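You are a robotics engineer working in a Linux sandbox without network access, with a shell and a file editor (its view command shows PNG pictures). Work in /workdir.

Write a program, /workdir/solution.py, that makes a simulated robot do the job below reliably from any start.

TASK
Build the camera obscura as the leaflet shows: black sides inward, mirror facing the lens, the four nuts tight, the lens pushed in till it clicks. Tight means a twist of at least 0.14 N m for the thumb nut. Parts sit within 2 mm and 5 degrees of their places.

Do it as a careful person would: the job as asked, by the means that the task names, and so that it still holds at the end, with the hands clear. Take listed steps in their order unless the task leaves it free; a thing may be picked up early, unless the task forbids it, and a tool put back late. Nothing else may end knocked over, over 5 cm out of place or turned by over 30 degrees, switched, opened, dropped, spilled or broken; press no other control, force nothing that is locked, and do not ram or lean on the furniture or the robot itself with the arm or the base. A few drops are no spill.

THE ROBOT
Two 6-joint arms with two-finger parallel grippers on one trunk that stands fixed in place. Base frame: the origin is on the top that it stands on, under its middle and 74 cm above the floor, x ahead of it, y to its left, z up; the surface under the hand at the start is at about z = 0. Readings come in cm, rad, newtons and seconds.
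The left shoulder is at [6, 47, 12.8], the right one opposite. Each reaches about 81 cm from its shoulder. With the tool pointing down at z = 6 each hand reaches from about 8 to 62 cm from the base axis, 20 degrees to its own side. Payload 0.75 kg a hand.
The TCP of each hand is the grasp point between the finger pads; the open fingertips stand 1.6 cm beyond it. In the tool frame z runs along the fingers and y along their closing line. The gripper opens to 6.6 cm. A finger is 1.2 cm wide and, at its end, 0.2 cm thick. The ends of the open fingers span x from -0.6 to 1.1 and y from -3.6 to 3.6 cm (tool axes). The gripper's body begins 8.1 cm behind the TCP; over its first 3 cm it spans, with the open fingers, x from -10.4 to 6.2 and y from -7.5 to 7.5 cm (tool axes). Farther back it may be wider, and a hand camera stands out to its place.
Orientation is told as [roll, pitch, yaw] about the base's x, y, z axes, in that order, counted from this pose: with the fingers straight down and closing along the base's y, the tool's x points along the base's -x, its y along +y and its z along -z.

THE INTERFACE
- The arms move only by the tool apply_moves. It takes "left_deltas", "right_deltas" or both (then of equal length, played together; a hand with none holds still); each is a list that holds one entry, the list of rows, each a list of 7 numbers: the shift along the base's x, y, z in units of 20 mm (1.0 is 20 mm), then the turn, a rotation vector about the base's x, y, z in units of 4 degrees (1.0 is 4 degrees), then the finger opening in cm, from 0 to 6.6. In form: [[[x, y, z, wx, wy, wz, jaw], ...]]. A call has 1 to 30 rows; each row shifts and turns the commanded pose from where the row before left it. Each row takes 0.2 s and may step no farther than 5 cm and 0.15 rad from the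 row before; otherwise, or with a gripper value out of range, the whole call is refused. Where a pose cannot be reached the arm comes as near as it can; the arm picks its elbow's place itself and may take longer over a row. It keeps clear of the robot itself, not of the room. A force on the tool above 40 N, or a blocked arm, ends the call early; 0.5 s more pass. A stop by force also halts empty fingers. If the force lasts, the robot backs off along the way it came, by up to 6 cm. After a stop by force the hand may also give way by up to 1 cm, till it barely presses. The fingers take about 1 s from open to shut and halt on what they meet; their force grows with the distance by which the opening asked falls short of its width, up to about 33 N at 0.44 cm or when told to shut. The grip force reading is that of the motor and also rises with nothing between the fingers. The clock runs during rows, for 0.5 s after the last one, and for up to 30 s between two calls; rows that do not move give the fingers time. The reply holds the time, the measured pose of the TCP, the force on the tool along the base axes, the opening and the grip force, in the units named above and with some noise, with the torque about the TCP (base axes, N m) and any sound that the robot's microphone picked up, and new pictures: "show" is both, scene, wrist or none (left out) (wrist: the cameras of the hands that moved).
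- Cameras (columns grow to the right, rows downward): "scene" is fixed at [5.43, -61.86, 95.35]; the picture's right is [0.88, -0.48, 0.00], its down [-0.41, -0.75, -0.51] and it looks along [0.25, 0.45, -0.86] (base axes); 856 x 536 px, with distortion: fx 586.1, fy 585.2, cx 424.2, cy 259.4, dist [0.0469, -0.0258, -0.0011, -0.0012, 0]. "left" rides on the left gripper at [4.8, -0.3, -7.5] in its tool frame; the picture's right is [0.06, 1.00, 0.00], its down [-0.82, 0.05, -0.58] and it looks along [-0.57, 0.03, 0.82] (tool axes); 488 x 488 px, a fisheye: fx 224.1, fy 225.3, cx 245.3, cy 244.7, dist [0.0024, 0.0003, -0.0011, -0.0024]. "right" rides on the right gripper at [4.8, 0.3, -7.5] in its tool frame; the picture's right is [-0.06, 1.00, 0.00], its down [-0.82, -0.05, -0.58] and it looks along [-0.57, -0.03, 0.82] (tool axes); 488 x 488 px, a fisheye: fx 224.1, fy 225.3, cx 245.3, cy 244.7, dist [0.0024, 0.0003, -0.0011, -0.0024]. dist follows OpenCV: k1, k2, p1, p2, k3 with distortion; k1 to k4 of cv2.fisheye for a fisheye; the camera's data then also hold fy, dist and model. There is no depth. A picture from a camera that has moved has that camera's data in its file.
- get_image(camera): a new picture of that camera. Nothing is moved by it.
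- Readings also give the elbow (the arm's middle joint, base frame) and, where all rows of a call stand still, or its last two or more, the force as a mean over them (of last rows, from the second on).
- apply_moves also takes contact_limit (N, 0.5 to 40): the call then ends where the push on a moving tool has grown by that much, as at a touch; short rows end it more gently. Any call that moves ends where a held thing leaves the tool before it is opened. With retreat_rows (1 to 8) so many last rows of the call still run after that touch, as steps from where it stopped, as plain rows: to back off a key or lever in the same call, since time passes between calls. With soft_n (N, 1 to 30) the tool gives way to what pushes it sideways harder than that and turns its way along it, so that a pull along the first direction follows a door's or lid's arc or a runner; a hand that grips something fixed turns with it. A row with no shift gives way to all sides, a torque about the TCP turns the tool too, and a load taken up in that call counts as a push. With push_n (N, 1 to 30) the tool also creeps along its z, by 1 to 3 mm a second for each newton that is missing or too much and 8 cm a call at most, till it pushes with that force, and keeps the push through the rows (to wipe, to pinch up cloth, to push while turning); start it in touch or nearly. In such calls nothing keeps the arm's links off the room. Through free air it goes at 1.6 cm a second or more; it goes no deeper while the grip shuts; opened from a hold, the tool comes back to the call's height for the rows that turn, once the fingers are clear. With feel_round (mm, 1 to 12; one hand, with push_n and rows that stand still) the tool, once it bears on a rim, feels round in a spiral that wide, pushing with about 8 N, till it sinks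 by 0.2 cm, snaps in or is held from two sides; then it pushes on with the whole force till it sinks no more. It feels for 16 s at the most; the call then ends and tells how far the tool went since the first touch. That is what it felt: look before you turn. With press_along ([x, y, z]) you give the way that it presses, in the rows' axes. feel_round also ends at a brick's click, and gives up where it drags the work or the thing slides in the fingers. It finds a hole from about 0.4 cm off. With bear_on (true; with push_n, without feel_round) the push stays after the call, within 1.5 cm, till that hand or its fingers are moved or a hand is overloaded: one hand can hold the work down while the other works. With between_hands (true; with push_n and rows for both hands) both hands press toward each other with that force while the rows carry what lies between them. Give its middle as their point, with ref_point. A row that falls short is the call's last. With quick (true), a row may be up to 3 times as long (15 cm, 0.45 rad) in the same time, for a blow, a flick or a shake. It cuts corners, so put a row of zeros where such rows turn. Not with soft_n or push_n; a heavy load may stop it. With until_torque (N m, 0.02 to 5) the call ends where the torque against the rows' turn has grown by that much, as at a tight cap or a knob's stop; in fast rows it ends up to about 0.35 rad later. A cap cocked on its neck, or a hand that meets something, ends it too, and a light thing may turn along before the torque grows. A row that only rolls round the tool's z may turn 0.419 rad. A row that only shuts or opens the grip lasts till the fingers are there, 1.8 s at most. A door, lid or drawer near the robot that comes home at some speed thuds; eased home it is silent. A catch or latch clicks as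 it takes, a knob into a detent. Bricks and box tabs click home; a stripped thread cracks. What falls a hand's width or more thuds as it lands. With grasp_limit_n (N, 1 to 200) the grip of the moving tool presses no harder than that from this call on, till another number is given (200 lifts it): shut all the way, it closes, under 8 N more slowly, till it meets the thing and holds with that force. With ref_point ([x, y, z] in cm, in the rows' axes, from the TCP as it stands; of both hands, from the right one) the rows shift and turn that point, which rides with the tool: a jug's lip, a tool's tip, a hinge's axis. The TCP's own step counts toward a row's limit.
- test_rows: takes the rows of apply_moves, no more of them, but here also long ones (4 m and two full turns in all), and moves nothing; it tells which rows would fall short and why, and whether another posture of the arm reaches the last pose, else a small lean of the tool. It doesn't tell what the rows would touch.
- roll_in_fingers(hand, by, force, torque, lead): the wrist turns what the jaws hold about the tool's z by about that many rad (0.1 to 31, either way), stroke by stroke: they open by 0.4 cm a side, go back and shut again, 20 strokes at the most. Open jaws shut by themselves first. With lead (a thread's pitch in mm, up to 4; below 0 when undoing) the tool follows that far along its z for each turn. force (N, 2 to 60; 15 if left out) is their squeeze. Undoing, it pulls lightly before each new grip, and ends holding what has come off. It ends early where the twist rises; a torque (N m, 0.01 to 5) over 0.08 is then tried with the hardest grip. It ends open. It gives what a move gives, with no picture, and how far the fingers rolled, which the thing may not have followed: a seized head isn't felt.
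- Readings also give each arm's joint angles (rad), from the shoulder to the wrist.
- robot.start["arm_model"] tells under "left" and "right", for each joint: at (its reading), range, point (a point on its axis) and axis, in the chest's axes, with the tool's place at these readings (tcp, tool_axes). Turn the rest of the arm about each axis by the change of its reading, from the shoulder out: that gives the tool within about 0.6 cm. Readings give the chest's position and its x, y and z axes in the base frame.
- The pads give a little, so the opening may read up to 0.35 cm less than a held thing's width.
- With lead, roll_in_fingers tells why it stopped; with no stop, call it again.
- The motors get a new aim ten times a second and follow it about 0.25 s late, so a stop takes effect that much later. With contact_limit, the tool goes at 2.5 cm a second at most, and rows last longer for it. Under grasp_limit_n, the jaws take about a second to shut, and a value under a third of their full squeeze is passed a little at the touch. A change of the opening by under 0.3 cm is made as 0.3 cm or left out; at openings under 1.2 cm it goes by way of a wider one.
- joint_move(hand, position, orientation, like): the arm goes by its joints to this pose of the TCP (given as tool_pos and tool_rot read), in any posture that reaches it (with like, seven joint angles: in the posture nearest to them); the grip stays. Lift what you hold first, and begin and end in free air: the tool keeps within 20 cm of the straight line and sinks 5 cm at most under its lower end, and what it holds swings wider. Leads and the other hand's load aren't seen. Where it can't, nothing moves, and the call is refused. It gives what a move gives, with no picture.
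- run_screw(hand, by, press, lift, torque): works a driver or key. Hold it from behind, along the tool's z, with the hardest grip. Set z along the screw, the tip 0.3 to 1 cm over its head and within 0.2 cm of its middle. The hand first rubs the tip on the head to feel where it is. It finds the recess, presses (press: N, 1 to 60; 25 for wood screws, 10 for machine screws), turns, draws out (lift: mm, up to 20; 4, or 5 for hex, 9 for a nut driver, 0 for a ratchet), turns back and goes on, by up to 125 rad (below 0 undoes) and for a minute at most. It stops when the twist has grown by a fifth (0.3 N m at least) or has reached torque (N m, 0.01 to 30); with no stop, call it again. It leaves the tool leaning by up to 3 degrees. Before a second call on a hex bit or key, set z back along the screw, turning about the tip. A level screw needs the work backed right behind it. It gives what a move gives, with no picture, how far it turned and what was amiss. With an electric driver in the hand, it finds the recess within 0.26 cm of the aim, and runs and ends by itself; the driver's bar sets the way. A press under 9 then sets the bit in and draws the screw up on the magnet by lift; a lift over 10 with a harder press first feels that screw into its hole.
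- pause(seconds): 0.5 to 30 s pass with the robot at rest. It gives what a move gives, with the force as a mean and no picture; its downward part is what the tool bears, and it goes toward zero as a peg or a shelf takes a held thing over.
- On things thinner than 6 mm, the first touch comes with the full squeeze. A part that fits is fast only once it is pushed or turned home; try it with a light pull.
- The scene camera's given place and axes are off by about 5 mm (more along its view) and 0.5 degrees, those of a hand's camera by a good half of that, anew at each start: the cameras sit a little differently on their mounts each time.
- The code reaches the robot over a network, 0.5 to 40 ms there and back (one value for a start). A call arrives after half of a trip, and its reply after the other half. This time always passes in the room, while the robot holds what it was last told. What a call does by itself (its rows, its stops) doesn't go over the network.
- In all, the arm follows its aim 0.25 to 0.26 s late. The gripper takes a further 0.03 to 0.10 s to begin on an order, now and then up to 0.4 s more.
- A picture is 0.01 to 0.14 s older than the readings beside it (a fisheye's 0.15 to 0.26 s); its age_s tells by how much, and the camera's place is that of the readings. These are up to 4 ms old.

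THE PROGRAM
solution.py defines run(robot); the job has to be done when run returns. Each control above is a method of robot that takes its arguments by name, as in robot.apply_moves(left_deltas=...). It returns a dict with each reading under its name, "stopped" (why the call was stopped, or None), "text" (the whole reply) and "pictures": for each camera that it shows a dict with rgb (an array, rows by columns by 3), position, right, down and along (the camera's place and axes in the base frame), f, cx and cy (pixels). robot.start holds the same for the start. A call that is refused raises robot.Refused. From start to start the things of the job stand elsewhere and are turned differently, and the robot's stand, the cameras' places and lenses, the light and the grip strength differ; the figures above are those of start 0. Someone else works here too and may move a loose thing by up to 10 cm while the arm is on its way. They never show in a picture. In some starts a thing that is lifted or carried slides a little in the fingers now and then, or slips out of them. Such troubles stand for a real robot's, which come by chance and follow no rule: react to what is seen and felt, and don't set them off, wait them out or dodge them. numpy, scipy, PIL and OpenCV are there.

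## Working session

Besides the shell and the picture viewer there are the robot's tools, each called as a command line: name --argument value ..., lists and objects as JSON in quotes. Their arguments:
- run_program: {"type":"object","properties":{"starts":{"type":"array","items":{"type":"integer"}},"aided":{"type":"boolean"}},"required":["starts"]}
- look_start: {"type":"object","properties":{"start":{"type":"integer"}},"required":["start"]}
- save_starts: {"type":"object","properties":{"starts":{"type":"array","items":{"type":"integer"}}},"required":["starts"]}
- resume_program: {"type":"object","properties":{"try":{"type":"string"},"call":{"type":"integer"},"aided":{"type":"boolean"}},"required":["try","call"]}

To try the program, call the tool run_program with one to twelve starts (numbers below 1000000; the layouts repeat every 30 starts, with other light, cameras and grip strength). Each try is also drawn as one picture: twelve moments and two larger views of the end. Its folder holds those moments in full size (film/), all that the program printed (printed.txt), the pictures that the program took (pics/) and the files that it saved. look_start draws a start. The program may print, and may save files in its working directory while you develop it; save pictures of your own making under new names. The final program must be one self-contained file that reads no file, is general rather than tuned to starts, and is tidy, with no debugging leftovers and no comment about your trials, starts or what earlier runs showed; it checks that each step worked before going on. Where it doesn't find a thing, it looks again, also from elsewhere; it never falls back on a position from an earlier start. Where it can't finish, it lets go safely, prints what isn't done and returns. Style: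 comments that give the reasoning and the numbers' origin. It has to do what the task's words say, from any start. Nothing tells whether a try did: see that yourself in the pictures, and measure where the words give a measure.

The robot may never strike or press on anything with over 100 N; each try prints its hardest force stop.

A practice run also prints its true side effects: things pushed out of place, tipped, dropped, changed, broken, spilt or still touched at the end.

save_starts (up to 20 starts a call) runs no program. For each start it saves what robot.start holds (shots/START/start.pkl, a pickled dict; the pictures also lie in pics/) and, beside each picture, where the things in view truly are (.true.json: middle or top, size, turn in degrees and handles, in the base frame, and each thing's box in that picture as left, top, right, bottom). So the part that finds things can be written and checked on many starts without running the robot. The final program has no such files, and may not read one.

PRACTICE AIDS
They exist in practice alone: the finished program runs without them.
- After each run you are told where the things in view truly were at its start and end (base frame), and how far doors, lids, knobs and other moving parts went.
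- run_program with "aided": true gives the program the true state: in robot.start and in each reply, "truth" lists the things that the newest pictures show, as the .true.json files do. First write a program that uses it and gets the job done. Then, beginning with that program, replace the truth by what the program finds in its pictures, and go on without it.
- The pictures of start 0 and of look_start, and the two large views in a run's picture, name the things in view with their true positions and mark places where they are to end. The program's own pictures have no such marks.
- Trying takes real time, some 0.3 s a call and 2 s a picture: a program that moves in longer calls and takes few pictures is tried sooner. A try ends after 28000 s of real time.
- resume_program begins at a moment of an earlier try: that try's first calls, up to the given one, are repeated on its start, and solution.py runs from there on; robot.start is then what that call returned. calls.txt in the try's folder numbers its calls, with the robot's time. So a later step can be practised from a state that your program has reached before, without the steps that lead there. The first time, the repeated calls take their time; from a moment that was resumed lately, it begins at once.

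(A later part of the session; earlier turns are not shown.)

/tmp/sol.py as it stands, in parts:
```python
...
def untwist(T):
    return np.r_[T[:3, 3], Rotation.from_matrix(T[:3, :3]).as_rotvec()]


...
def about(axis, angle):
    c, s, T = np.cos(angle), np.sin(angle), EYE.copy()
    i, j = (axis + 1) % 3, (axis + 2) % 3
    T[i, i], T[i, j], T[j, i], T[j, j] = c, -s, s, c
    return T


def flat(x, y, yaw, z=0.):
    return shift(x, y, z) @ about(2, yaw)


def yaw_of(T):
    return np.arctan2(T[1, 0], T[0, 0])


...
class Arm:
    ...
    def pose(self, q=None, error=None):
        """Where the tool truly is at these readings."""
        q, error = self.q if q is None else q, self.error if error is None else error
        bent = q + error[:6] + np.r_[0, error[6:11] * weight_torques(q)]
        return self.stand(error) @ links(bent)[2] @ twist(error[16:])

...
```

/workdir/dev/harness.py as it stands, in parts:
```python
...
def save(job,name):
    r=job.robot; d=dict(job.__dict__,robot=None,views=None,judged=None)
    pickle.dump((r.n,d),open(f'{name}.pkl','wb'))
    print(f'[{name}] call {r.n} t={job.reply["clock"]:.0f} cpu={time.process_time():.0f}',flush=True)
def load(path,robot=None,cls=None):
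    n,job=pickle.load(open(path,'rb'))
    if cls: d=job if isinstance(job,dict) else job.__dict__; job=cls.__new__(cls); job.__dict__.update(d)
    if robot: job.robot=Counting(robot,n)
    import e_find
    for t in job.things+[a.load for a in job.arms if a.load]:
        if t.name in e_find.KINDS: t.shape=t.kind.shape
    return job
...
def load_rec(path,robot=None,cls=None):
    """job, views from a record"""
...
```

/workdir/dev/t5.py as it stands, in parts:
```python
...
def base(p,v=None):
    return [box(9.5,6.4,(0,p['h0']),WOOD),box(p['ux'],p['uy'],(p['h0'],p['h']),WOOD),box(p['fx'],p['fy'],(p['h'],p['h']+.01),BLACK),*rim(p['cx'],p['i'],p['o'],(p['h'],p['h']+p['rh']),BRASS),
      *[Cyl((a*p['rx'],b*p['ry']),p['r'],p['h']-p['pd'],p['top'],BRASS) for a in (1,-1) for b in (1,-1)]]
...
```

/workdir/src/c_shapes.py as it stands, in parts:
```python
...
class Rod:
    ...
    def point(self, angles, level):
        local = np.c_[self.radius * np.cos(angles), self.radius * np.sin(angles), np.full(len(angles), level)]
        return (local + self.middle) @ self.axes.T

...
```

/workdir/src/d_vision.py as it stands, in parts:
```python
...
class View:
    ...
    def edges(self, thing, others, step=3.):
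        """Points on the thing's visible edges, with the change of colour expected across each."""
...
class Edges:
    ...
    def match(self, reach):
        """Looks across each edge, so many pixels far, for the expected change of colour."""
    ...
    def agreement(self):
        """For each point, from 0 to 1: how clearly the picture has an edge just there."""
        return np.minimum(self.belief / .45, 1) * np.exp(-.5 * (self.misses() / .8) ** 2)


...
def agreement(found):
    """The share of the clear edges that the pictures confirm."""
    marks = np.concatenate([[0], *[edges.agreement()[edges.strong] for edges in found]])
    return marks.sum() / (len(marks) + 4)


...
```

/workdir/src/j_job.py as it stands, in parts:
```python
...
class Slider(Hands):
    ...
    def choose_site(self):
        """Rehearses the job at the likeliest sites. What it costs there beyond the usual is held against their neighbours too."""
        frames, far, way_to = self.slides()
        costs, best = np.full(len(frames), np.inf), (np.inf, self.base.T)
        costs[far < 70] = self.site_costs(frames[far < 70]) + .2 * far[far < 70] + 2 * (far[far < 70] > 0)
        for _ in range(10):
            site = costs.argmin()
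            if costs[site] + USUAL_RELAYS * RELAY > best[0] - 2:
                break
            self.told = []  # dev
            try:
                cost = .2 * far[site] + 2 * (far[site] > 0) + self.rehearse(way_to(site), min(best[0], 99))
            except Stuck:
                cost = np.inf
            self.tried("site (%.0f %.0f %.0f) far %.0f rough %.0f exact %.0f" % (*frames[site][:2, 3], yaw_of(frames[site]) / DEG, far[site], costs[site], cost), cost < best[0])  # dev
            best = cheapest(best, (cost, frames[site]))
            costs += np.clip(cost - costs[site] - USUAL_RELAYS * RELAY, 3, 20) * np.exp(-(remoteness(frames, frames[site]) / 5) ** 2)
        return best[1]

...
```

View /workdir/a.png

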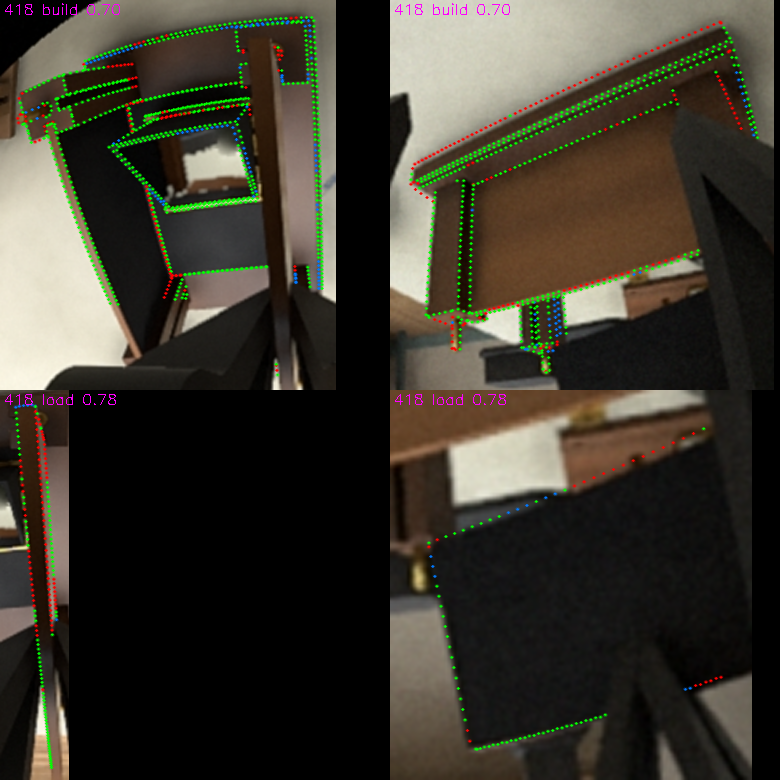

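```bash
cd /workdir; ls runs/063_start60 | grep -v dbg_ | grep -v rec_; ls runs/063_start60/film runs/063_start60/pics | head -40; sed -n '90,98p;123,132p;177,185p;225,240p' runs/063_start60/log.txt | cut -c1-200; sed -n '/def check/,/def /p' dev/harness.py
```

```text
calls.txt
fail.pkl
film
film.png
log.txt
pics
printed.txt
solution.py
step0.pkl
step1.pkl
survey.pkl
runs/063_start60/film:
00_0s.png
01_27s.png
02_68s.png
03_150s.png
04_196s.png
05_259s.png
06_328s.png
07_407s.png
08_512s.png
09_708s.png
10_879s.png
11_1052s.png

runs/063_start60/pics:
000_left.json
000_left.png
000_right.json
000_right.png
000_scene.json
000_scene.png
002_left.json
002_left.png
002_right.json
002_right.png
004_left.json
004_left.png
004_right.json
004_right.png
005_left.json
005_left.png
005_right.json
005_right.png
007_left.json
007_left.png
007_right.json
007_right.png
008_left.json
008_left.png
008_right.json
   135 build 0.75 mm [-0.5  0.7  0.4] deg [ 0.  -0.   0.3]
   135 post 0.64 0.62 mm [ 0.8 -0.   3.8] deg [-0.3 -0.3 -0.6]
 ?0.64 [1 0 4] [ 0  0 -1] 0.4 t1
   137 build 0.75 mm [-0.5  0.  -0.1] deg [ 0. -0.  0.]
   137 post 0.65 0.64 mm [ 1.2  0.4 -0.1] deg [-0.2 -1.  -0.4]
 ?0.65 [1 0 0] [ 0 -1  0] 0.0 t0
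   140 build 0.78 mm [ 0.8 -0.5 -0.2] deg [-0.  -0.  -0.1]
   140 post 0.74 0.74 mm [0.7 1.  0.3] deg [ 0.2 -0.6  0.2]
 ?0.74 [0 1 0] [ 0 -1  0] 0.0 t0
   175 build 0.70 mm [ 0.1 -0.3  0.3] deg [ 0.  -0.   0.2]
   175 post 0.37 0.48 mm [-1.8 -1.1  4.9] deg [-0.9  0.9  0.6]
 ?0.48 [-1  0  5] [-1  1  1] 0.4 t1
   177 build 0.68 mm [ 0.3 -1.1 -0.6] deg [-0.  -0.   1.5]
   177 post 0.28 0.27 mm [-2.  -2.1  2. ] deg [-0.9  0.8 -0.5]
   177 post 0.45 0.38 mm [-1.6 -0.8  1.8] deg [-0.5  1.  -0.3]
 ?0.45 [-1  0  2] [0 1 0] 0.0 t0
   180 build 0.74 mm [-1.2  0.6  0.9] deg [ 0.  -0.  -0.2]
   180 post 0.49 0.47 mm [-1.1 -0.1  0.5] deg [ 0.4  0.7 -0.1]
 ?0.49 [-1  0  0] [1 1 0] 0.0 t0
   230 build 0.52 mm [0.3 0.4 0.7] deg [-0. -0. -0.]
   230 post 0.58 0.58 mm [0.2 1.8 3.9] deg [ 1.  -0.  -0.4]
 ?0.58 [0 1 4] [1 0 0] 0.4 t1
   232 build 0.54 mm [-0.3  0.1 -0.2] deg [-0. -0. -0.]
   232 post 0.53 0.54 mm [0.1 1.4 0.3] deg [ 0.3  0.6 -0.9]
 ?0.53 [1 1 0] [ 0  0 -1] 0.0 t0
   235 build 0.58 mm [-0.1 -0.7 -0.1] deg [-0.  -0.  -0.1]
   235 post 0.69 0.62 mm [-0.1  1.4  0.4] deg [ 0.5  0.4 -0.5]
 ?0.69 [0 1 0] [ 1  0 -1] 0.0 t0
   291 build 0.51 mm [ 0.2 -0.6 -0.2] deg [ 0.   0.  -0.7]
   291 post 0.44 0.63 mm [ 1.4 -0.6  4.2] deg [ 0.5 -1.1  0.9]
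 ?0.63 [ 0 -1  4] [ 0 -1  1] 0.4 t0
   293 build 0.50 mm [ 0.6 -1.4 -0.4] deg [ 0.   0.  -0.3]
   293 post 0.16 0.17 mm [ 0.8 -3.9  2. ] deg [-1.6  0.7 -0.2]
   293 build 0.50 0.50 mm [0. 0. 0.] deg [ 0. -0.  0.]
   293 post 0.45 0.59 mm [1.4 0.2 3.8] deg [ 0.8 -1.7  2.4]
 ?0.59 [0 0 4] [ 1 -2  2] 0.4 t1
   295 build 0.50 0.50 mm [ 0.2 -0.8  0.5] deg [ 0.  -0.  -0.8]
   295 build 0.50 mm [ 0.4 -2.3  0.4] deg [ 0.  -0.  -1.3]
   295 post 0.58 0.38 mm [ 1.3 -0.3 -0.3] deg [ 0.2 -1.  -0. ]
 ?0.58 [ 1 -1  0] [ 0 -1  0] 0.0 t0
   298 build 0.64 mm [ 0.2  0.1 -0. ] deg [-0.   0.  -0.1]
   298 post 0.73 0.72 mm [ 0.9 -0.7 -0.3] deg [ 0.  -0.5  1. ]
 ?0.73 [ 0 -1  0] [ 0 -1  1] 0.0 t0
[step1] call 298 t=698 cpu=118
    def check(s,part,T,size,off):
        t=s.truth(part.name,part.middle); b=s.truth('base',s.base.middle); tz='?'
        if t: tz='%.1f t%s'%(t['centre'][2]-(T[2,3]+part.shape.middle[2]),t['tilt'])
        say(' ?%.2f'%size,(off[:3]*10).round().astype(int),(off[3:]*57.3).round().astype(int),tz)
    def keep(s,name): save(s,name)
```

```bash
cd /workdir; python - <<'E'
from PIL import Image
import glob
fs=['runs/063_start60/film/11_1052s.png']+sorted(glob.glob('runs/063_start60/pics/467_*.png'))+sorted(glob.glob('runs/063_start60/pics/298_*.png'))
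print(fs,[Image.open(f).size for f in fs])
W=Image.new('RGB',(1464,976))
for k,f in enumerate(fs[1:5]):
    W.paste(Image.open(f).resize((732,732)).crop((0,0,732,488)),((k%2)*732,(k//2)*488))
W.save('a.png')
E
cd dev; python - <<'E'
from harness import *
from j_job import *
import pickle
class J(Job,Debug): pass
d=pickle.load(open('/workdir/runs/063_start60/fail.pkl','rb'))
print(type(d), list(d)[:30] if isinstance(d,dict) else '')
E
```

```text
['runs/063_start60/film/11_1052s.png', 'runs/063_start60/pics/298_right.png'] [(640, 400), (488, 488)]
<class 'tuple'> 
```

View /workdir/a.png

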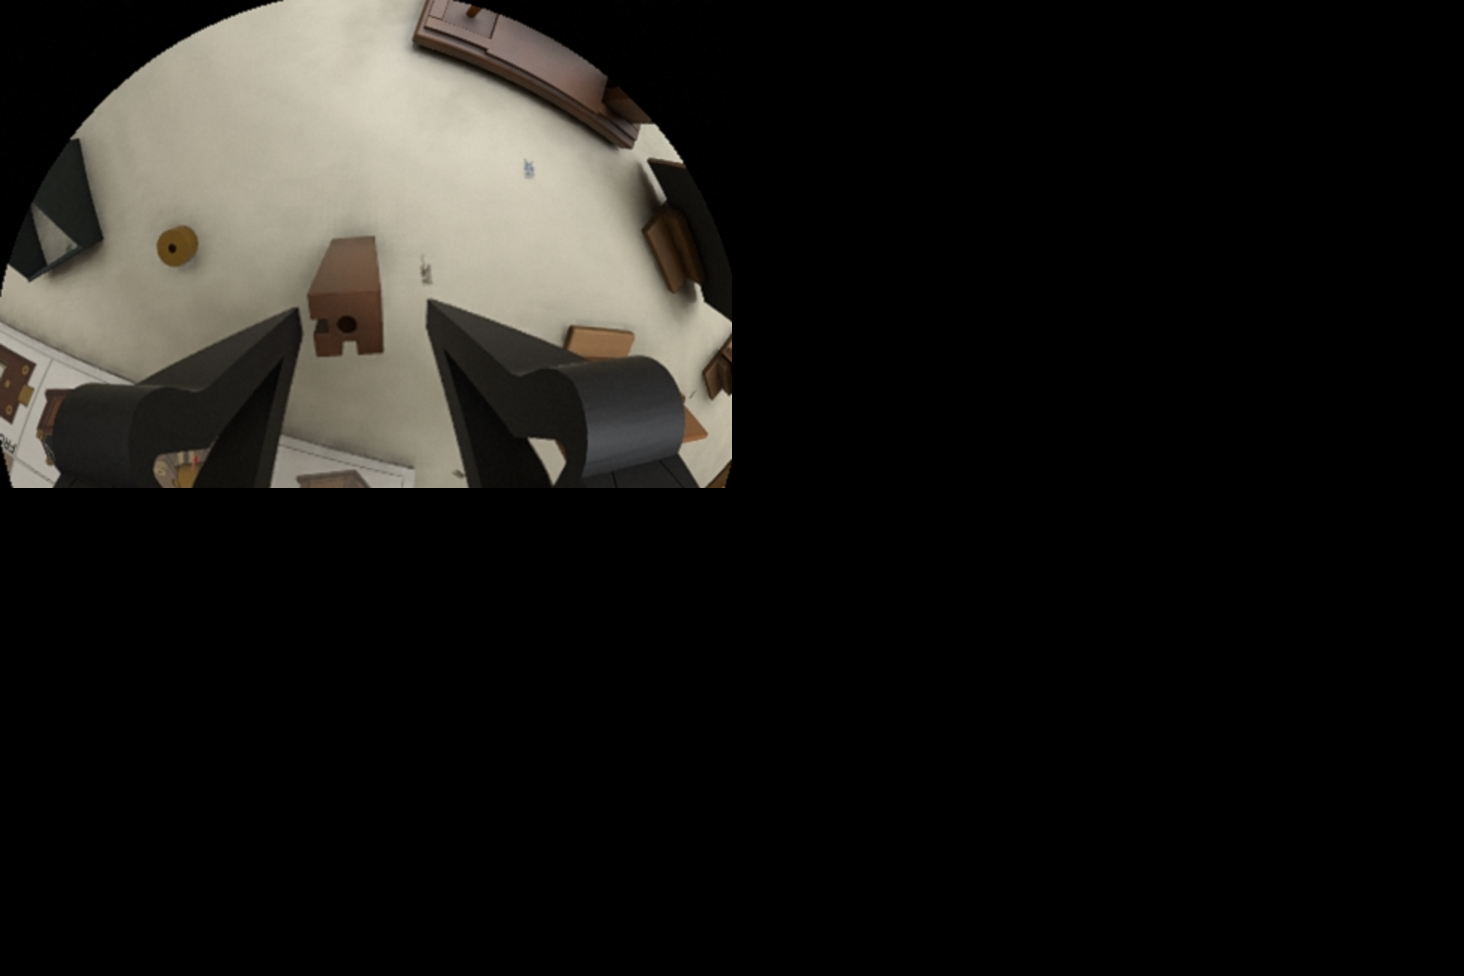

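```bash
cd /workdir; ls runs/063_start60/pics | tail -8; ls runs/063_start60/ | grep rec_ | tail -3; tail -5 runs/063_start60/calls.txt | cut -c1-200; python - <<'E'
from PIL import Image
import glob
fs=sorted(glob.glob('runs/063_start60/pics/*.png'))[-2:]
print(fs)
W=Image.new('RGB',(1464,732))
for k,f in enumerate(fs):
    W.paste(Image.open(f).resize((732,732),Image.LANCZOS).point(lambda v:int(255*(v/255)**.7)),((k%2)*732,0))
W.save('a.png')
E
```

```text
497_left.json
497_left.png
497_right.json
497_right.png
514_left.json
514_left.png
514_right.json
514_right.png
rec_0448_build.pkl
rec_0451_build.pkl
rec_0467_build.pkl
465 1040.8 s apply_moves
466 1042.1 s apply_moves
467 1043.0 s apply_moves
468 1047.6 s apply_moves
469 1052.2 s apply_moves
['runs/063_start60/pics/514_left.png', 'runs/063_start60/pics/514_right.png']
```

View /workdir/a.png

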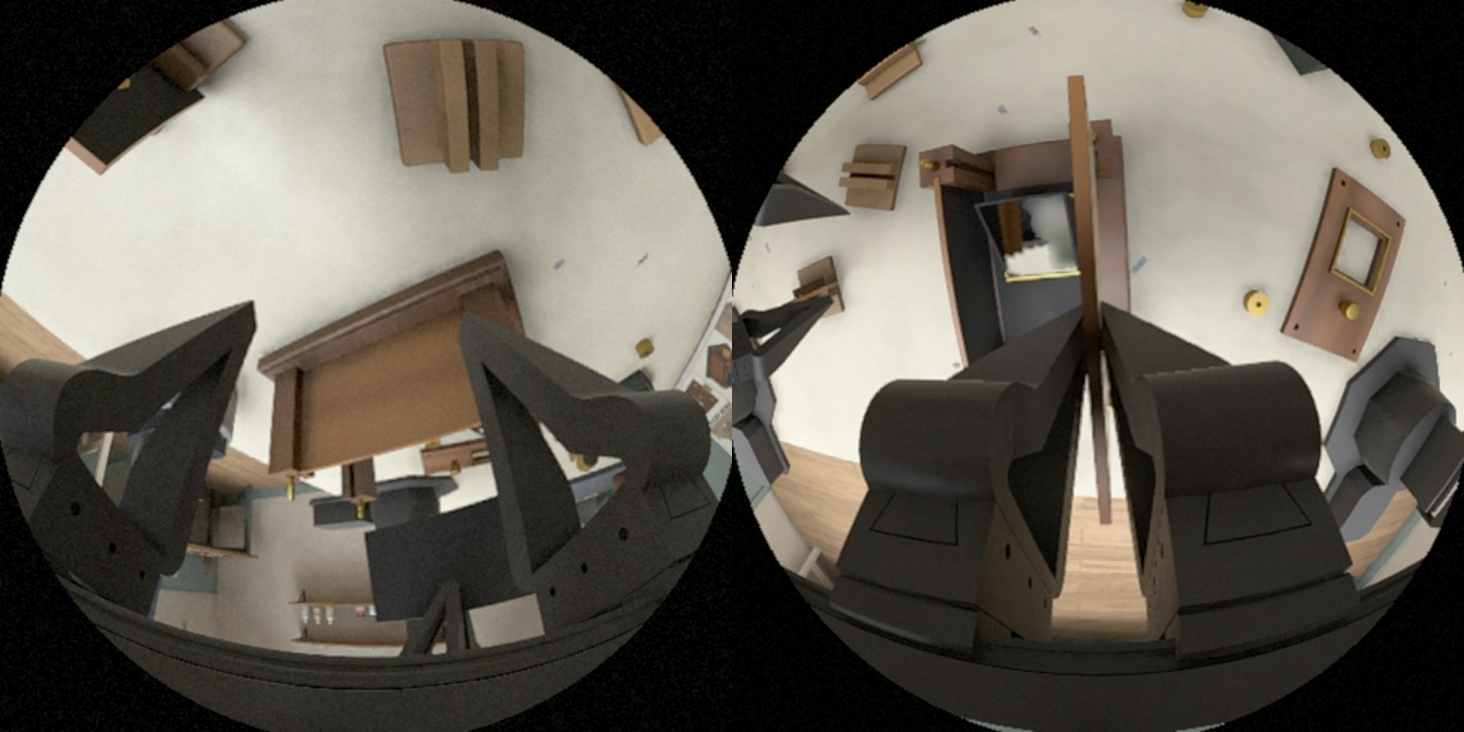

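```bash
cd /workdir/dev; sed -n '/^def load_rec/,/^def /p;/def record/,/    def /p' harness.py; cat > t63.py <<'E'
from harness import *
from j_job import *
import glob,sys
class J(Job,Debug): pass
for f in sorted(glob.glob('/workdir/runs/063_start60/rec_*_build.pkl')):
    n=int(f.split('rec_')[1][:4])
    if n<340: continue
    r=load_rec(f.split('runs/')[1],None,J)
    job=r[0] if isinstance(r,tuple) else r
    tr=job.reply.get('truth') or []
    b=[t for t in tr if 'base' in t['name']]
    if not b: continue
    b=b[0]; B=flat(*b['centre'][:2],b['yaw']*DEG)
    if n==358 or n==467:
        for t in tr:
            if 'post' in t['name'] : print(t['name'],at(inv(B),t['centre']).round(2),round(t['yaw']-b['yaw']),t.get('tilt'))
        print(b)
    arm=job.right
    p=[t for t in tr if 'side' in t['name'] and t['centre'][2]>8]
    if p and arm.load:
        T=inv(job.base.T)@arm.pose()@arm.hold
        print(n,'true',at(inv(B),p[0]['centre']).round(2),round(p[0]['yaw']-b['yaw'],1),p[0]['tilt'],'est',at(T,arm.load.shape.middle).round(2),(untwist(T)[3:]/DEG).round(1),'yaw %.1f'%(yaw_of(T)/DEG))
E
OPENBLAS_NUM_THREADS=1 python t63.py
```

```text
    def record(s,tag,views,**more):
        d=dict(s.__dict__,robot=None,views=None,judged=None,reply=dict(s.reply,pictures=None))
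        pickle.dump((d,views,more),open(f'rec_{s.robot.n:04d}_{tag}.pkl','wb'))
    def truth(s,name,near):
def load_rec(path,robot=None,cls=None):
    """job, views from a record"""
    path=glob.glob('/workdir/runs/'+path)[0]
    d,views,more=pickle.load(open(path,'rb'))
    job=cls.__new__(cls); job.__dict__.update(d); job.more=more
    n=int(path.split('rec_')[-1].split('_')[0])
    if robot: job.robot=Counting(robot,n)
    else: job.robot=type('R',(),dict(n=n))()
    return job,views
def seat_of(job,arm):
350 true [ 0.21 -4.06 16.4 ] 0.0 8 est [ 0.17 -4.09 16.22] [-2.3  7.7  0. ] yaw -0.1
353 true [ 0.17 -4.35 14.7 ] 0.0 3 est [ 0.17 -4.32 14.63] [0.2 3.2 0.1] yaw 0.1
grooved post [7.17 4.26 5.4 ] -182 0
grooved post [-7.3  -4.44  5.4 ] 90 0
grooved post [ 7.13 -4.3   5.4 ] 91 0
grooved post [-7.24  4.21  5.4 ] -88 0
{'name': 'camera base', 'centre': [19.2, -4.8, 5.5], 'size': [19.0, 12.8, 11.0], 'yaw': 7.0, 'tilt': 0, 'foot_top_z': [0.0, 11.0]}
358 true [ 0.28 -4.27 12.2 ] -1.0 9 est [ 0.51 -4.27 12.16] [-0.5  4.1 -0.8] yaw -0.9
360 true [ 0.11 -4.04 15.7 ] 0.0 3 est [ 0.03 -4.11 15.56] [ 0.1  3.6 -0.3] yaw -0.3
364 true [-0.15 -4.52 14.6 ] 0.0 4 est [-0.2  -4.57 14.58] [-0.7 -3.2  0.2] yaw 0.2
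379 true [-0.3  -4.09 15.5 ] 0.0 4 est [-0.09 -4.25 15.45] [ 0.2 -3.6  0. ] yaw 0.0
382 true [ 0.08 -4.24 14.4 ] 0.0 3 est [ 0.11 -4.31 14.4 ] [0.1 3.5 0.1] yaw 0.1
387 true [ 0.16 -4.45 12.1 ] 0.0 10 est [ 0.4  -4.51 12.13] [0.  4.4 0. ] yaw 0.0
389 true [-0.33 -4.29 15.5 ] 0.0 6 est [-0.08 -4.44 15.61] [0.  3.6 0.2] yaw 0.2
392 true [-0.23 -4.3  14.4 ] 0.0 2 est [-0.01 -4.47 14.49] [ 0.  -3.8 -0.3] yaw -0.3
395 true [-0.2  -4.11 14.6 ] 0.0 3 est [-0.05 -4.25 14.67] [ 0.  -3.7 -0. ] yaw -0.0
411 true [-0.2  -4.11 15.7 ] 0.0 1 est [ 0.03 -4.27 15.76] [ 0.4 -3.5 -0.2] yaw -0.2
414 true [ 0.01 -4.03 14.5 ] 0.0 4 est [ 0.06 -4.19 14.52] [ 0.1  3.7 -0.1] yaw -0.1
418 true [ 0.31 -4.07 12.4 ] 0.0 7 est [ 0.5  -4.19 12.44] [-0.8  4.  -0.1] yaw -0.1
420 true [ 0.01 -4.03 15.8 ] 0.0 2 est [ 0.04 -4.13 15.63] [0.3 3.6 0.4] yaw 0.4
424 true [-0.2  -4.11 14.6 ] 0.0 4 est [-0.12 -4.24 14.62] [ 0.1 -4.  -0.3] yaw -0.3
439 true [-0.5  -4.07 15.5 ] 0.0 4 est [-0.2  -4.22 15.49] [-0.  -3.4  0.2] yaw 0.2
442 true [ 0.01 -4.03 14.8 ] 0.0 4 est [ 0.09 -4.17 14.8 ] [0.2 3.6 0.1] yaw 0.2
446 true [ 0.2  -4.15 12.5 ] 1.0 7 est [ 0.33 -4.31 12.49] [-1.1  3.9  0.7] yaw 0.7
448 true [-0.09 -4.02 15.5 ] 0.0 5 est [-0.01 -4.18 15.53] [0.1 3.5 0.4] yaw 0.4
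451 true [-0.11 -4.22 14.4 ] 0.0 3 est [-0.06 -4.36 14.43] [ 0.2 -3.8  0.2] yaw 0.2
grooved post [7.18 4.36 5.4 ] -182 0
grooved post [-7.27 -4.25  5.4 ] 90 0
grooved post [ 7.14 -4.2   5.4 ] 92 0
grooved post [-7.23  4.31  5.4 ] -88 0
{'name': 'camera base', 'centre': [19.2, -4.9, 5.5], 'size': [19.0, 12.8, 11.0], 'yaw': 7.0, 'tilt': 0, 'foot_top_z': [0.0, 11.0]}
467 true [-0.2  -4.11 15.6 ] 0.0 4 est [ 0.11 -4.28 15.63] [ 0.2 -3.7  0. ] yaw 0.0
```

```bash
cd /workdir; sed -n '99,108p' runs/063_start60/log.txt | cut -c1-200; grep -h " post [0-9.]* [0-9.]* [0-9.]* [0-9.]* mm" runs/063_start*/log.txt | awk '{n=split($3" "$4" "$5" "$6,a," "); b=0;s=0;for(i=1;i<=4;i++){if(a[i]>b){s=b;b=a[i]}else if(a[i]>s)s=a[i]}; printf "%.2f(%.2f) ", b-s, b}'; echo; grep -n "\"post\"\|POST" src/c_shapes.py src/e_find.py | head; sed -n '/^def agreement/,/^def /p' src/d_vision.py; sed -n '/^class Edges/,/^class View/p' src/d_vision.py
```

```text
  take post right cost 1.3 lean 15 
   144 post 0.83 0.84 0.75 0.75 mm [-1.2 -0.1  0.3] deg [-0. -0.  0.]
   bare 0.03 of 385
   147 post 0.77 mm [ 0.2 -0.4  0.3] deg [-0.  -0.   0.2]
   bare 0.02 of 664
   153 post 0.75 mm [ 0.2 -0.2  0.7] deg [-0.  -0.   0.3]
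   bare 0.02 of 1169
   153 at grasp off mm [ 0.4  0.4 -1.2] deg [ 0.3 -0.2  0.2] Fz -0.3 gap 4.0
   154 shut off mm [ 0.2  0.3 -1.3] deg [ 0.2 -0.5  0.2] Fz 0.3 gap 2.11
   159 build 0.79 mm [ 0.7 -1.  -1.1] deg [-0. -0.  0.]
0.06(0.60) 0.07(0.71) 0.01(0.84) 0.07(0.74) 0.05(0.84) 0.10(0.67) 0.04(0.84) 0.09(0.77) 0.07(0.74) 0.09(0.81) 0.08(0.72) 0.08(0.72) 0.05(0.75) 0.09(0.76) 0.05(0.72) 0.05(0.80) 0.07(0.77) 0.06(0.64) 0.08(0.77) 0.10(0.83) 0.09(0.63) 0.02(0.75) 0.09(0.76) 0.07(0.75) 0.05(0.70) 0.08(0.81) 0.05(0.66) 0.03(0.63) 0.06(0.74) 0.09(0.82) 0.09(0.77) 0.06(0.82) 0.11(0.87) 0.05(0.82) 0.08(0.75) 0.06(0.76) 0.08(0.81) 0.05(0.67) 0.06(0.88) 0.06(0.87) 0.10(0.86) 0.06(0.85) 0.05(0.84) 0.08(0.86) 0.06(0.80) 0.07(0.64) 0.09(0.78) 0.10(0.78) 0.04(0.78) 0.05(0.81) 0.03(0.79) 0.09(0.76) 0.05(0.66) 0.05(0.70) 0.10(0.81) 0.08(0.73) 0.07(0.72) 0.09(0.76) 0.09(0.76) 0.05(0.67) 0.06(0.68) 0.03(0.71) 0.07(0.77) 0.09(0.77) 0.06(0.84) 0.05(0.85) 0.01(0.76) 0.01(0.74) 0.10(0.82) 0.05(0.74) 0.10(0.83) 0.09(0.76) 0.11(0.79) 0.10(0.67) 0.09(0.78) 0.06(0.82) 0.04(0.85) 0.07(0.78) 
src/c_shapes.py:170:POST = Shape(*[box(x, y, (0, 8), WOOD) for x, y in (  # grooved on its +x and +y faces
src/e_find.py:218:    Kind("post", POST, (2, 7.5), period=90, count=4),
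src/e_find.py:223:    "post": [Kind("post", POST, (2.1,), 180, (0, 180), tipped=about(1, QUARTER) @ about(2, roll)) for roll in (0, 2 * QUARTER)],
src/e_find.py:233:FAMILIES = [["base"], ["top plate"], ["hood"], ["lens"], ["post"], ["side panel", "lens board", "end panel"], ["screen"], ["mirror block"], ["nut"]]
def agreement(found):
    """The share of the clear edges that the pictures confirm."""
    marks = np.concatenate([[0], *[edges.agreement()[edges.strong] for edges in found]])
    return marks.sum() / (len(marks) + 4)


def centre_camera(arm, views):
class Edges:
    """Points on a thing's edges in one view, and where the picture really has them."""

    def __init__(self, view, thing, points, across, change):
        self.view, self.thing, self.points, self.across, self.change = view, thing, points, across, change
        self.strong = norm(change) > .2

    def in_camera(self):
        return at(inv(self.view.T) @ self.thing.T, self.points)

    def match(self, reach):
        """Looks across each edge, so many pixels far, for the expected change of colour."""
        pixels, steps = self.view.pixels(self.in_camera()), np.arange(-reach - 1.5, reach + 1.51, .5)
        line = pixels[:, None] + steps[:, None] * self.across[:, None]
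        strip = (line[:, None] + np.array([-1, 0, 1])[:, None, None] * (self.across[:, ::-1] * [1, -1])[:, None, None])
        colours = cv2.remap(self.view.rgb, strip.reshape(len(line), -1, 2).astype(np.float32), None, cv2.INTER_LINEAR)
        glare = colours[..., 0].max(1) > 245  # there a top face may be as bright as the table, or brighter
        colours = colours.reshape(len(line), 3, -1, 3).mean(1) / self.view.white
        slope, steps = colours[:, 3:] - colours[:, :-3], (steps[3:] + steps[:-3]) / 2
        answer = np.where(self.strong[:, None], (slope * unit(self.change)[:, None]).sum(2), norm(slope))
        answer = np.where(glare[:, None], np.maximum(answer, .7 * norm(slope)), answer)
        inner, half = answer[:, 1:-1], np.maximum(np.where(glare, .15, .35) * norm(self.change), .08)
        peaks = (inner >= answer[:, :-2]) & (inner > answer[:, 2:]) & (inner > .03)
        belief = np.where(peaks, inner / (np.abs(inner) + half[:, None]), 0)
        best, rows = (belief * np.exp(-.72 * (steps[1:-1] / reach) ** 2)).argmax(1), np.arange(len(line))
        a, b, c = [answer[rows, best + k] for k in range(3)]
        self.goal = (pixels * self.across).sum(1) + steps[best + 1] + .25 * (a - c) / np.minimum(a - 2 * b + c, -1e-6)
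        self.belief = belief[rows, best]
        self.weight = self.belief * np.where(self.strong, 1, .4)

    def votes(self, frames):
        """For each of these frames of the thing: how many of the points would then lie on an edge of the picture."""
        pixels = self.view.places(self.points, frames)
        slope = sum(cv2.remap(slopes, pixels, None, cv2.INTER_LINEAR) * self.across[:, k, None] for k, slopes in enumerate(self.view.slopes()))
        answer = np.maximum((slope * unit(self.change)).sum(2) * self.strong, .6 * norm(slope))
        return (answer ** 2 / (answer ** 2 + .05 ** 2)).sum(1)

    def misses(self):
        return self.goal - (self.view.pixels(self.in_camera()) * self.across).sum(1)

    def equations(self, scale):
        """Normal equations for a shift and turn of the camera; points far off count little."""
        points = self.in_camera()
        level = (self.view.pixels(points + 1e-4 * np.r_[np.zeros((1, 3)), np.eye(3)][:, None]) * self.across).sum(2)
        slope, miss = (level[1:] - level[0]).T / 1e-4, self.goal - level[0]
        J = -np.c_[slope, np.cross(points, slope)]
        weighted = J.T * (self.weight / (1 + (miss / scale) ** 2))
        return weighted @ J, weighted @ miss

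    def agreement(self):
        """For each point, from 0 to 1: how clearly the picture has an edge just there."""
        return np.minimum(self.belief / .45, 1) * np.exp(-.5 * (self.misses() / .8) ** 2)


def carried(T):
    """Takes a shift and turn in frame T's axes to the axes that T is given in."""
    axes = T[:3, :3]
    return np.block([[axes, np.cross(T[:3, 3], axes.T).T], [np.zeros((3, 3)), axes]])


# How far one picture's camera may lie from where the calibrated arm puts it (cm, rad).
CAMERA_SLACK = np.repeat([.06, .15 * DEG], 3)


def adjust(views, loose, others, reaches, calibrate=False, shaky={}):
    """Moves things till their edges lie on the pictures' edges, searching ever less far.

    loose maps each thing to how far it may shift and turn along the axes of its pivot, shaky does the same for
    cameras. With calibrate, the arms' errors are found too. Gives the edges as last matched.
    """
    arms = list(dict.fromkeys(view.arm for view in views)) if calibrate else []
    shaky = dict.fromkeys(views, CAMERA_SLACK) if calibrate else shaky
    sizes = {**loose, **dict.fromkeys(arms, ERROR_SIZE), **shaky}
    ends = np.cumsum([len(size) for size in sizes.values()])
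    index = {key: np.arange(end - len(sizes[key]), end) for key, end in zip(sizes, ends)}
    stiffness, guess = 1 / np.square(np.concatenate(list(sizes.values()))), {thing: thing.T for thing in loose}
    owner = {member: thing for thing in loose for member in thing.members}
    x = np.concatenate([np.zeros(6 * len(loose)), *[arm.error for arm in arms], *[view.slack for view in shaky]])
    for number, reach in enumerate(reaches):
        if number % 2 == 0:
            found = [view.edges(member, [*owner, *others]) for view in views for member in owner]
            found = [edges for edges in found if edges]
            levers = {view: np.array([untwist(inv(view.tool @ view.arm.mount) @ view.arm.pose(view.q, view.arm.error + nudge)
                                              @ view.arm.mount) for nudge in 1e-5 * np.eye(len(ERROR_SIZE))]).T / 1e-5
                      for view in views if calibrate}
        for edges in found:
            edges.match(reach)
        for scale in np.maximum(reach * np.array([.6, .3, .15]), .5):
            H, g = np.diag(stiffness), -stiffness * x
            for edges in found:
                view, thing, (A, b) = edges.view, owner[edges.thing], edges.equations(scale)
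                M, where = -carried(inv(view.T) @ thing.T @ thing.pivot), index[thing]
                if calibrate:
                    M, where = np.c_[M, levers[view]], np.r_[where, index[view.arm]]
                if view in shaky:
                    M, where = np.c_[M, np.eye(6)], np.r_[where, index[view]]
                H[np.ix_(where, where)] += M.T @ A @ M
                g[where] += M.T @ b
            x = x + np.linalg.solve(H, g)
            for thing in loose:
                thing.put(guess[thing] @ thing.pivot @ twist(x[index[thing]]) @ inv(thing.pivot))
            for arm in arms:
                arm.error = x[index[arm]]
            for view in shaky:
                view.slack = x[index[view]]
                view.place()
    return found


def agreement(found):
    """The share of the clear edges that the pictures confirm."""
    marks = np.concatenate([[0], *[edges.agreement()[edges.strong] for edges in found]])
    return marks.sum() / (len(marks) + 4)


def centre_camera(arm, views):
    """The camera sits a few millimetres off its given place; the fingers in its pictures tell by how much."""
    corrections = []
    for view in views:
        blades = fingers(view.gap)[0]
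        for blade in blades:
            blade.lines = blade.lines[[4, 5, 8, 10]]  # the tip's and the two long edges that are sharp
        model, view.hand = Thing(Shape(*blades), view.tool), Thing(Shape(RAIL), view.tool)
        fit = agreement(adjust([view], {model: np.repeat([.3, .003], 3)}, [], (14, 10, 6, 4, 2, 1.5)))
        corrections.append((fit, untwist(inv(model.T) @ view.tool)))
    best = sorted(corrections, key=lambda pair: -pair[0])[:5]
    arm.mount = twist(np.median([six for _, six in best], 0)) @ arm.mount
    for view in views:
        view.place()
```

```bash
cd /workdir/dev; sed -n 168,175p ../src/c_shapes.py; sed -n '/    def clutter/,/    def /p;/    def edges/,/^class /p' ../src/d_vision.py | head -90; ls ../runs/063_start60/rec_*seated* | head -20 | tr '\n' ' '
```

```text
MIRROR = Shape(Prism([(0, -2.7), (0, 2.7), (6.2, 2.7), (.9, -2.7)], -2.7, 2.7, BLACK, "y"),
               Prism([(1, -2.56), (6.02, 2.56), (6.08, 2.56), (1.06, -2.56)], -2.5, 2.5, ANY, "y"))
POST = Shape(*[box(x, y, (0, 8), WOOD) for x, y in (  # grooved on its +x and +y faces
    ((-1.1, .6), (-1.1, .6)), ((.6, 1.1), (-1.1, -.25)), ((-1.1, -.25), (.6, 1.1)), ((.6, 1.1), (.25, 1.1)), ((.25, .6), (.6, 1.1)))],
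    Rod((0, 0), .3, -.005, 8.005, HOLE))
SIDE, END = Shape(panel(6.55)), Shape(panel(3.65))
BOARD = Shape(panel(3.65), Rod((BORE, 0), 1.8, -1.2, -.2, BRASS, "y"), Rod((BORE, 0), 1.53, -1.205, .205, ANY, "y"))
PLATE = Shape(*[box(x, y, (0, .8), WOOD) for x, y in (
    def clutter(self, thing, others, frames):
        """For each of these frames of the thing: how many points of its plain faces, one in 36 pixels, would lie on an edge of the picture."""
        rays = self.rays(COARSE)
        depth, normals, stuff, which = cast(self.scene(thing, others), self.eye, rays)
        own = (which == 0) & (stuff != ANY) & self.shows(COARSE)
        surface = np.c_[own * (2 + 2 * stuff), np.minimum(depth, 99) / 1.5, normals / .6].astype(np.float32).reshape(163, 163, -1)
        even = np.max([cv2.morphologyEx(layer, cv2.MORPH_GRADIENT, np.ones((3, 3))) for layer in cv2.split(surface)], 0) < 1
        some = own & even.ravel() & (COARSE % 6 == 1).all(1)
        if not some.any():
            return 0
        steep = np.square(self.slopes()).sum((0, 3))
        edges = cv2.GaussianBlur(steep / (steep + .12 ** 2), (0, 0), 1.2)
        return cv2.remap(edges, self.places(at(inv(thing.T), self.eye + rays[some] * depth[some, None]), frames), None, cv2.INTER_LINEAR).sum(1)

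    def edges(self, thing, others, step=3.):
    def edges(self, thing, others, step=3.):
        """Points on the thing's visible edges, with the change of colour expected across each."""
        to_camera = inv(self.T) @ thing.T
        middle = at(to_camera, thing.shape.middle)
        if np.arccos(middle[2] / norm(middle)) - thing.shape.radius / norm(middle) > 1.1:
            return None
        eye = at(inv(thing.T), self.eye)
        lines = np.vstack([solid.outline(eye) for solid in thing.shape.solids])
        ends = self.pixels(at(to_camera, lines))
        points, ways = spread(lines, norm(ends[:, 1] - ends[:, 0]), step)
        pixels = self.pixels(at(to_camera, points))
        points, ways, pixels = [a[self.shows(pixels)] for a in (points, ways, pixels)]
        if len(points) < 8:
            return None
        across = unit(self.pixels(at(to_camera, points + .01 * ways)) - pixels)[:, ::-1] * [-1, 1]
        # Rays half a pixel to either side of each point tell what lies there, a third whether it is hidden.
        sight = at(thing.T, points) - self.eye
        rays = np.vstack([self.rays(pixels - across / 2), self.rays(pixels + across / 2), unit(sight)])
        depth, normals, stuff, which = [a.reshape(3, len(points), *a.shape[1:]) for a in cast(self.scene(thing, others), self.eye, rays)]
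        met = np.minimum(depth, 1e3)[..., None] * rays.reshape(3, -1, 3)
        crease = ((normals[0] * normals[1]).sum(1) < .8) | (np.abs(((met[0] - met[1]) * normals[0]).sum(1)) > .1)
        seen = (depth[2] > norm(sight) - .05) & (which[:2] == 0).any(0) & (crease | (stuff[0] != stuff[1]))
        seen &= ~((which[:2] > 0) & (depth[:2] < norm(sight) - 1)).any(0)
        colour = TINT[stuff] * (.75 + .25 * normals[..., 2:])
        change = (colour[1] - colour[0]) * (stuff[:2] != ANY).all(0)[:, None]
        return Edges(self, thing, points[seen], across[seen], change[seen]) if seen.sum() >= 8 else None


class Edges:
../runs/063_start60/rec_0065_seated.pkl ../runs/063_start60/rec_0068_seated.pkl ../runs/063_start60/rec_0135_seated.pkl ../runs/063_start60/rec_0137_seated.pkl ../runs/063_start60/rec_0140_seated.pkl ../runs/063_start60/rec_0175_seated.pkl ../runs/063_start60/rec_0177_seated.pkl ../runs/063_start60/rec_0180_seated.pkl ../runs/063_start60/rec_0230_seated.pkl ../runs/063_start60/rec_0232_seated.pkl ../runs/063_start60/rec_0235_seated.pkl ../runs/063_start60/rec_0291_seated.pkl ../runs/063_start60/rec_0293_seated.pkl ../runs/063_start60/rec_0295_seated.pkl ../runs/063_start60/rec_0298_seated.pkl ../runs/063_start60/rec_0333_seated.pkl ../runs/063_start60/rec_0336_seated.pkl 
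```

```bash
cd /workdir/dev; cat > t64.py <<'E'
from harness import *
from j_job import *
import glob,sys
class J(Job,Debug): pass
def grooves(views,part,others):
    """evidence per turn"""
    T=part.T; tot=[]
    for k in range(4):
        part.T=T@about(2,k*np.pi/2)
        s=[]
        for v in views:
            e=v.edges(part,others,2.)
            if not e: s.append((0,0)); continue
            e.match(1.5)
            p=e.points
            own=((p[:,0]>.59)&(abs(p[:,1])<.26))|((p[:,1]>.59)&(abs(p[:,0])<.26))
            lip=(p[:,2]>7.99)&(abs(p[:,:2]).min(1)<.2)&(abs(p[:,:2]).max(1)>1.09)
            a=e.agreement()
            s.append(((a-.4)[own|lip].sum(),(own|lip).sum()))
        tot.append(s)
    part.T=T
    return np.array(tot)
out=[]
for f in sorted(glob.glob('/workdir/runs/063_start*/rec_*_seated.pkl')):
    job,views=load_rec(f.split('runs/')[1],None,J)
    part=job.things[-1]
    if part.name!='post' or part in job.built: continue
    others=[t for t in job.things if t is not part]
    g=grooves(views,part,others)
    s=g[:,:,0]; tot=s.sum(1)
    out.append((tot[0]-tot[1:].max(),s[0,0]-s[1:,0].max(),s[0,1]-s[1:,1].max(),f[23:25]+':'+f[-15:-11],g[0,:,1]))
for o in sorted(out,key=lambda o:o[0])[:16]: print('%.0f %.0f %.0f'%o[:3],o[3],o[4])
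print(len(out),np.percentile([o[:3] for o in out],[5,10,25,50,75],axis=0).round().T)
E
OPENBLAS_NUM_THREADS=1 python t64.py
```

```text
-97 -87 -10 60:0175 [32. 98.]
-56 -48 -8 60:0177 [ 32. 115.]
-46 -35 -11 60:0180 [ 27. 163.]
-5 -3 -2 77:0255 [293.  49.]
-2 -2 1 71:0104 [48. 34.]
2 0 2 71:0106 [55. 29.]
5 4 0 73:0129 [39. 63.]
8 5 2 71:0102 [51. 40.]
11 13 -2 65:0150 [ 57. 145.]
11 6 5 83:0180 [172. 127.]
11 9 2 71:0147 [ 33. 116.]
12 6 6 71:0100 [48. 50.]
13 9 4 83:0182 [135. 119.]
14 17 -3 65:0183 [49. 11.]
16 10 1 65:0223 [157.   9.]
16 16 0 73:0127 [36.  0.]
125 [[ 5. 13. 22. 29. 39.]
 [ 4.  9. 12. 16. 19.]
 [-2. -0.  2.  8. 18.]]
```

```bash
cd /workdir; sed -n '583,612p' runs/063_start77/log.txt | cut -c1-220; echo ------; sed -n '490,540p' runs/063_start87/log.txt | cut -c1-250; echo; grep -h "gate 0.8 feel" runs/063_start*/log.txt | awk '{printf "%s ", $6}'; echo; grep -h "^nut " runs/063_start*/log.txt | sed 's/.*tug \([0-9.]*\).*/\1/' | tr '\n' ' '
```

```text
   782 nut 0.15 mm [-7.5  0.7  0. ] deg [ 0.  0. -0.]
   nut in tool [-0.21 -0.    1.48] tips 0.31
nut l 0 False  0.07 tug 0.44 h -0.05 #787
TROUBLE the nut is lost #787
LOST nut [30.  3. 11.] #789
   791 nut 0.19 0.20 0.18 mm [-0.8  1.5 -0.6] deg [-0.4 -0.   0.1]
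seek 0 3 missing [] []
Traceback (most recent call last):
  File "solution.py", line 10, in run
    job.build(); say('BUILT',job.reply['clock'])
    ~~~~~~~~~^^
  File "/workdir/src/j_job.py", line 311, in build
    self.open_seats.remove(self.persist(lambda: self.carry_out(*self.next_carry(seats)), seats))
                           ~~~~~~~~~~~~^^^^^^^^^^^^^^^^^^^^^^^^^^^^^^^^^^^^^^^^^^^^^^^^^^^^^^^^
  File "/workdir/src/j_job.py", line 295, in persist
    result, lost = self.recover(lost, seats) if lost else action(), None
                                                          ~~~~~~^^
  File "/workdir/src/j_job.py", line 311, in <lambda>
    self.open_seats.remove(self.persist(lambda: self.carry_out(*self.next_carry(seats)), seats))
                                                                ~~~~~~~~~~~~~~~^^^^^^^
  File "/workdir/src/h_plan.py", line 297, in next_carry
    raise Stuck("there is no way to bring the " + seats[0].name + " to its seat")
f_rig.Stuck: there is no way to bring the nut to its seat

[fail] call 794 t=1588 cpu=187
STOPPED there is no way to bring the nut to its seat 4 1588.0
------
   635 nut 0.00 0.00 mm [0. 0. 0.] deg [0. 0. 0.]
   bare 0.00 of 0
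TROUBLE the nut is lost #635
LOST nut [46. -5.  1.] #635
   stop: None ['right hand out of reach, approached as far as the arm can: row 1 (row 1: the arm is stretched; short by 1.5 cm and 0.122 rad)']
   stop: None ['right hand out of reach, approached as far as the arm can: row 1 (row 1: the arm is stretched; short by 1.6 cm and 0.105 rad)']
   stop: None ['right hand out of reach, approached as far as the arm can: row 1 (row 1: the arm is stretched; short by 1.5 cm and 0.105 rad)']
   stop: None ['right hand out of reach, approached as far as the arm can: row 1 (row 1: the arm is stretched; short by 2.8 cm and 0.087 rad)']
   stop: None ['right hand out of reach, approached as far as the arm can: row 1 (row 1: the arm is stretched; short by 2.8 cm and 0.087 rad)']
   stop: None ['right hand out of reach, approached as far as the arm can: row 1 (row 1: the arm is stretched; short by 3.1 cm and 0.105 rad)']
   stop: None ['right hand out of reach, approached as far as the arm can: row 1 (row 1: the arm is stretched; short by 1.9 cm and 0.105 rad)']
   stop: None ['right hand out of reach, approached as far as the arm can: row 1 (row 1: the arm is stretched; short by 1.9 cm and 0.105 rad)']
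   stop: None ['right hand out of reach, approached as far as the arm can: row 1 (row 1: the arm is stretched; short by 1.6 cm and 0.087 rad)']
seek 0 0 missing ['nut'] []
   stop: None ['right hand out of reach, approached as far as the arm can: row 1 (row 1: the arm is stretched; short by 2.1 cm and 0.035 rad)']
   stop: None ['right hand out of reach, approached as far as the arm can: row 2 (row 2: the arm is stretched; short by 2.3 cm and 0.017 rad)']
   stop: None ['right hand out of reach, approached as far as the arm can: row 1 (row 1: the arm is stretched; short by 1.0 cm and 0.0 rad)']
   stop: None ['right hand out of reach, approached as far as the arm can: row 2 (row 2: the arm is stretched; short by 3.0 cm and 0.017 rad)']
   stop: None ['right hand out of reach, approached as far as the arm can: row 2 (row 2: the arm is stretched; short by 1.9 cm and 0.017 rad)']
   stop: None ['right hand out of reach, approached as far as the arm can: row 1 (row 1: the arm is stretched; short by 1.0 cm and 0.0 rad)']
   stop: None ['right hand out of reach, approached as far as the arm can: row 1 (row 1: the arm is stretched; short by 1.9 cm and 0.017 rad)']
   stop: None ['right hand out of reach, approached as far as the arm can: row 1 (row 1: the arm is stretched; short by 2.0 cm and 0.017 rad)']
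   stop: None ['right hand out of reach, approached as far as the arm can: row 1 (row 1: the arm is stretched; short by 2.0 cm and 0.017 rad)']
   stop: None ['right hand out of reach, approached as far as the arm can: row 2 (row 2: the arm is stretched; short by 1.7 cm and 0.017 rad)']
   stop: None ['right hand out of reach, approached as far as the arm can: row 1 (row 1: the arm is stretched; short by 1.0 cm and 0.0 rad)']
seek 1 1 missing ['nut'] []
seek 2 5 missing ['nut'] []
seek 3 9 missing ['nut'] []
seek 4 13 missing ['nut'] []
Traceback (most recent call last):
  File "solution.py", line 10, in run
    job.build(); say('BUILT',job.reply['clock'])
    ~~~~~~~~~^^
  File "/workdir/src/j_job.py", line 311, in build
    self.open_seats.remove(self.persist(lambda: self.carry_out(*self.next_carry(seats)), seats))
                           ~~~~~~~~~~~~^^^^^^^^^^^^^^^^^^^^^^^^^^^^^^^^^^^^^^^^^^^^^^^^^^^^^^^^
  File "/workdir/src/j_job.py", line 295, in persist
    result, lost = self.recover(lost, seats) if lost else action(), None
                   ~~~~~~~~~~~~^^^^^^^^^^^^^
  File "/workdir/src/j_job.py", line 266, in recover
    self.seek(self.look_round(at(last, part.shape.middle) * [1, 1, 0], 28, (-100, -20, 60)))
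    ~~~~~~~~~^^^^^^^^^^^^^^^^^^^^^^^^^^^^^^^^^^^^^^^^^^^^^^^^^^^^^^^^^^^^^^^^^^^^^^^^^^^^^^^
  File "/workdir/src/g_survey.py", line 83, in seek
    raise Stuck("not found: " + ", ".join(kind.name for kind in lacking))
f_rig.Stuck: not found: nut

[fail] call 670 t=1349 cpu=210
STOPPED not found: nut 5 1348.8

0.36 0.32 0.71 0.53 0.35 0.40 0.49 0.54 0.33 0.27 0.36 0.45 0.56 0.37 0.45 0.33 0.36 0.39 0.35 0.42 0.42 0.29 0.37 0.36 0.46 0.07 0.38 0.34 0.38 0.38 0.27 0.37 0.24 0.31 0.39 0.32 
0.05 0.01 0.74 0.08 0.17 0.12 0.28 0.05 0.03 0.17 0.29 0.01 0.02 0.04 0.01 0.11 0.33 0.02 0.09 0.25 0.05 0.30 0.06 0.11 0.44 0.07 0.04 0.01 0.07 0.01 0.28 0.00 0.10 0.31 0.15 
```

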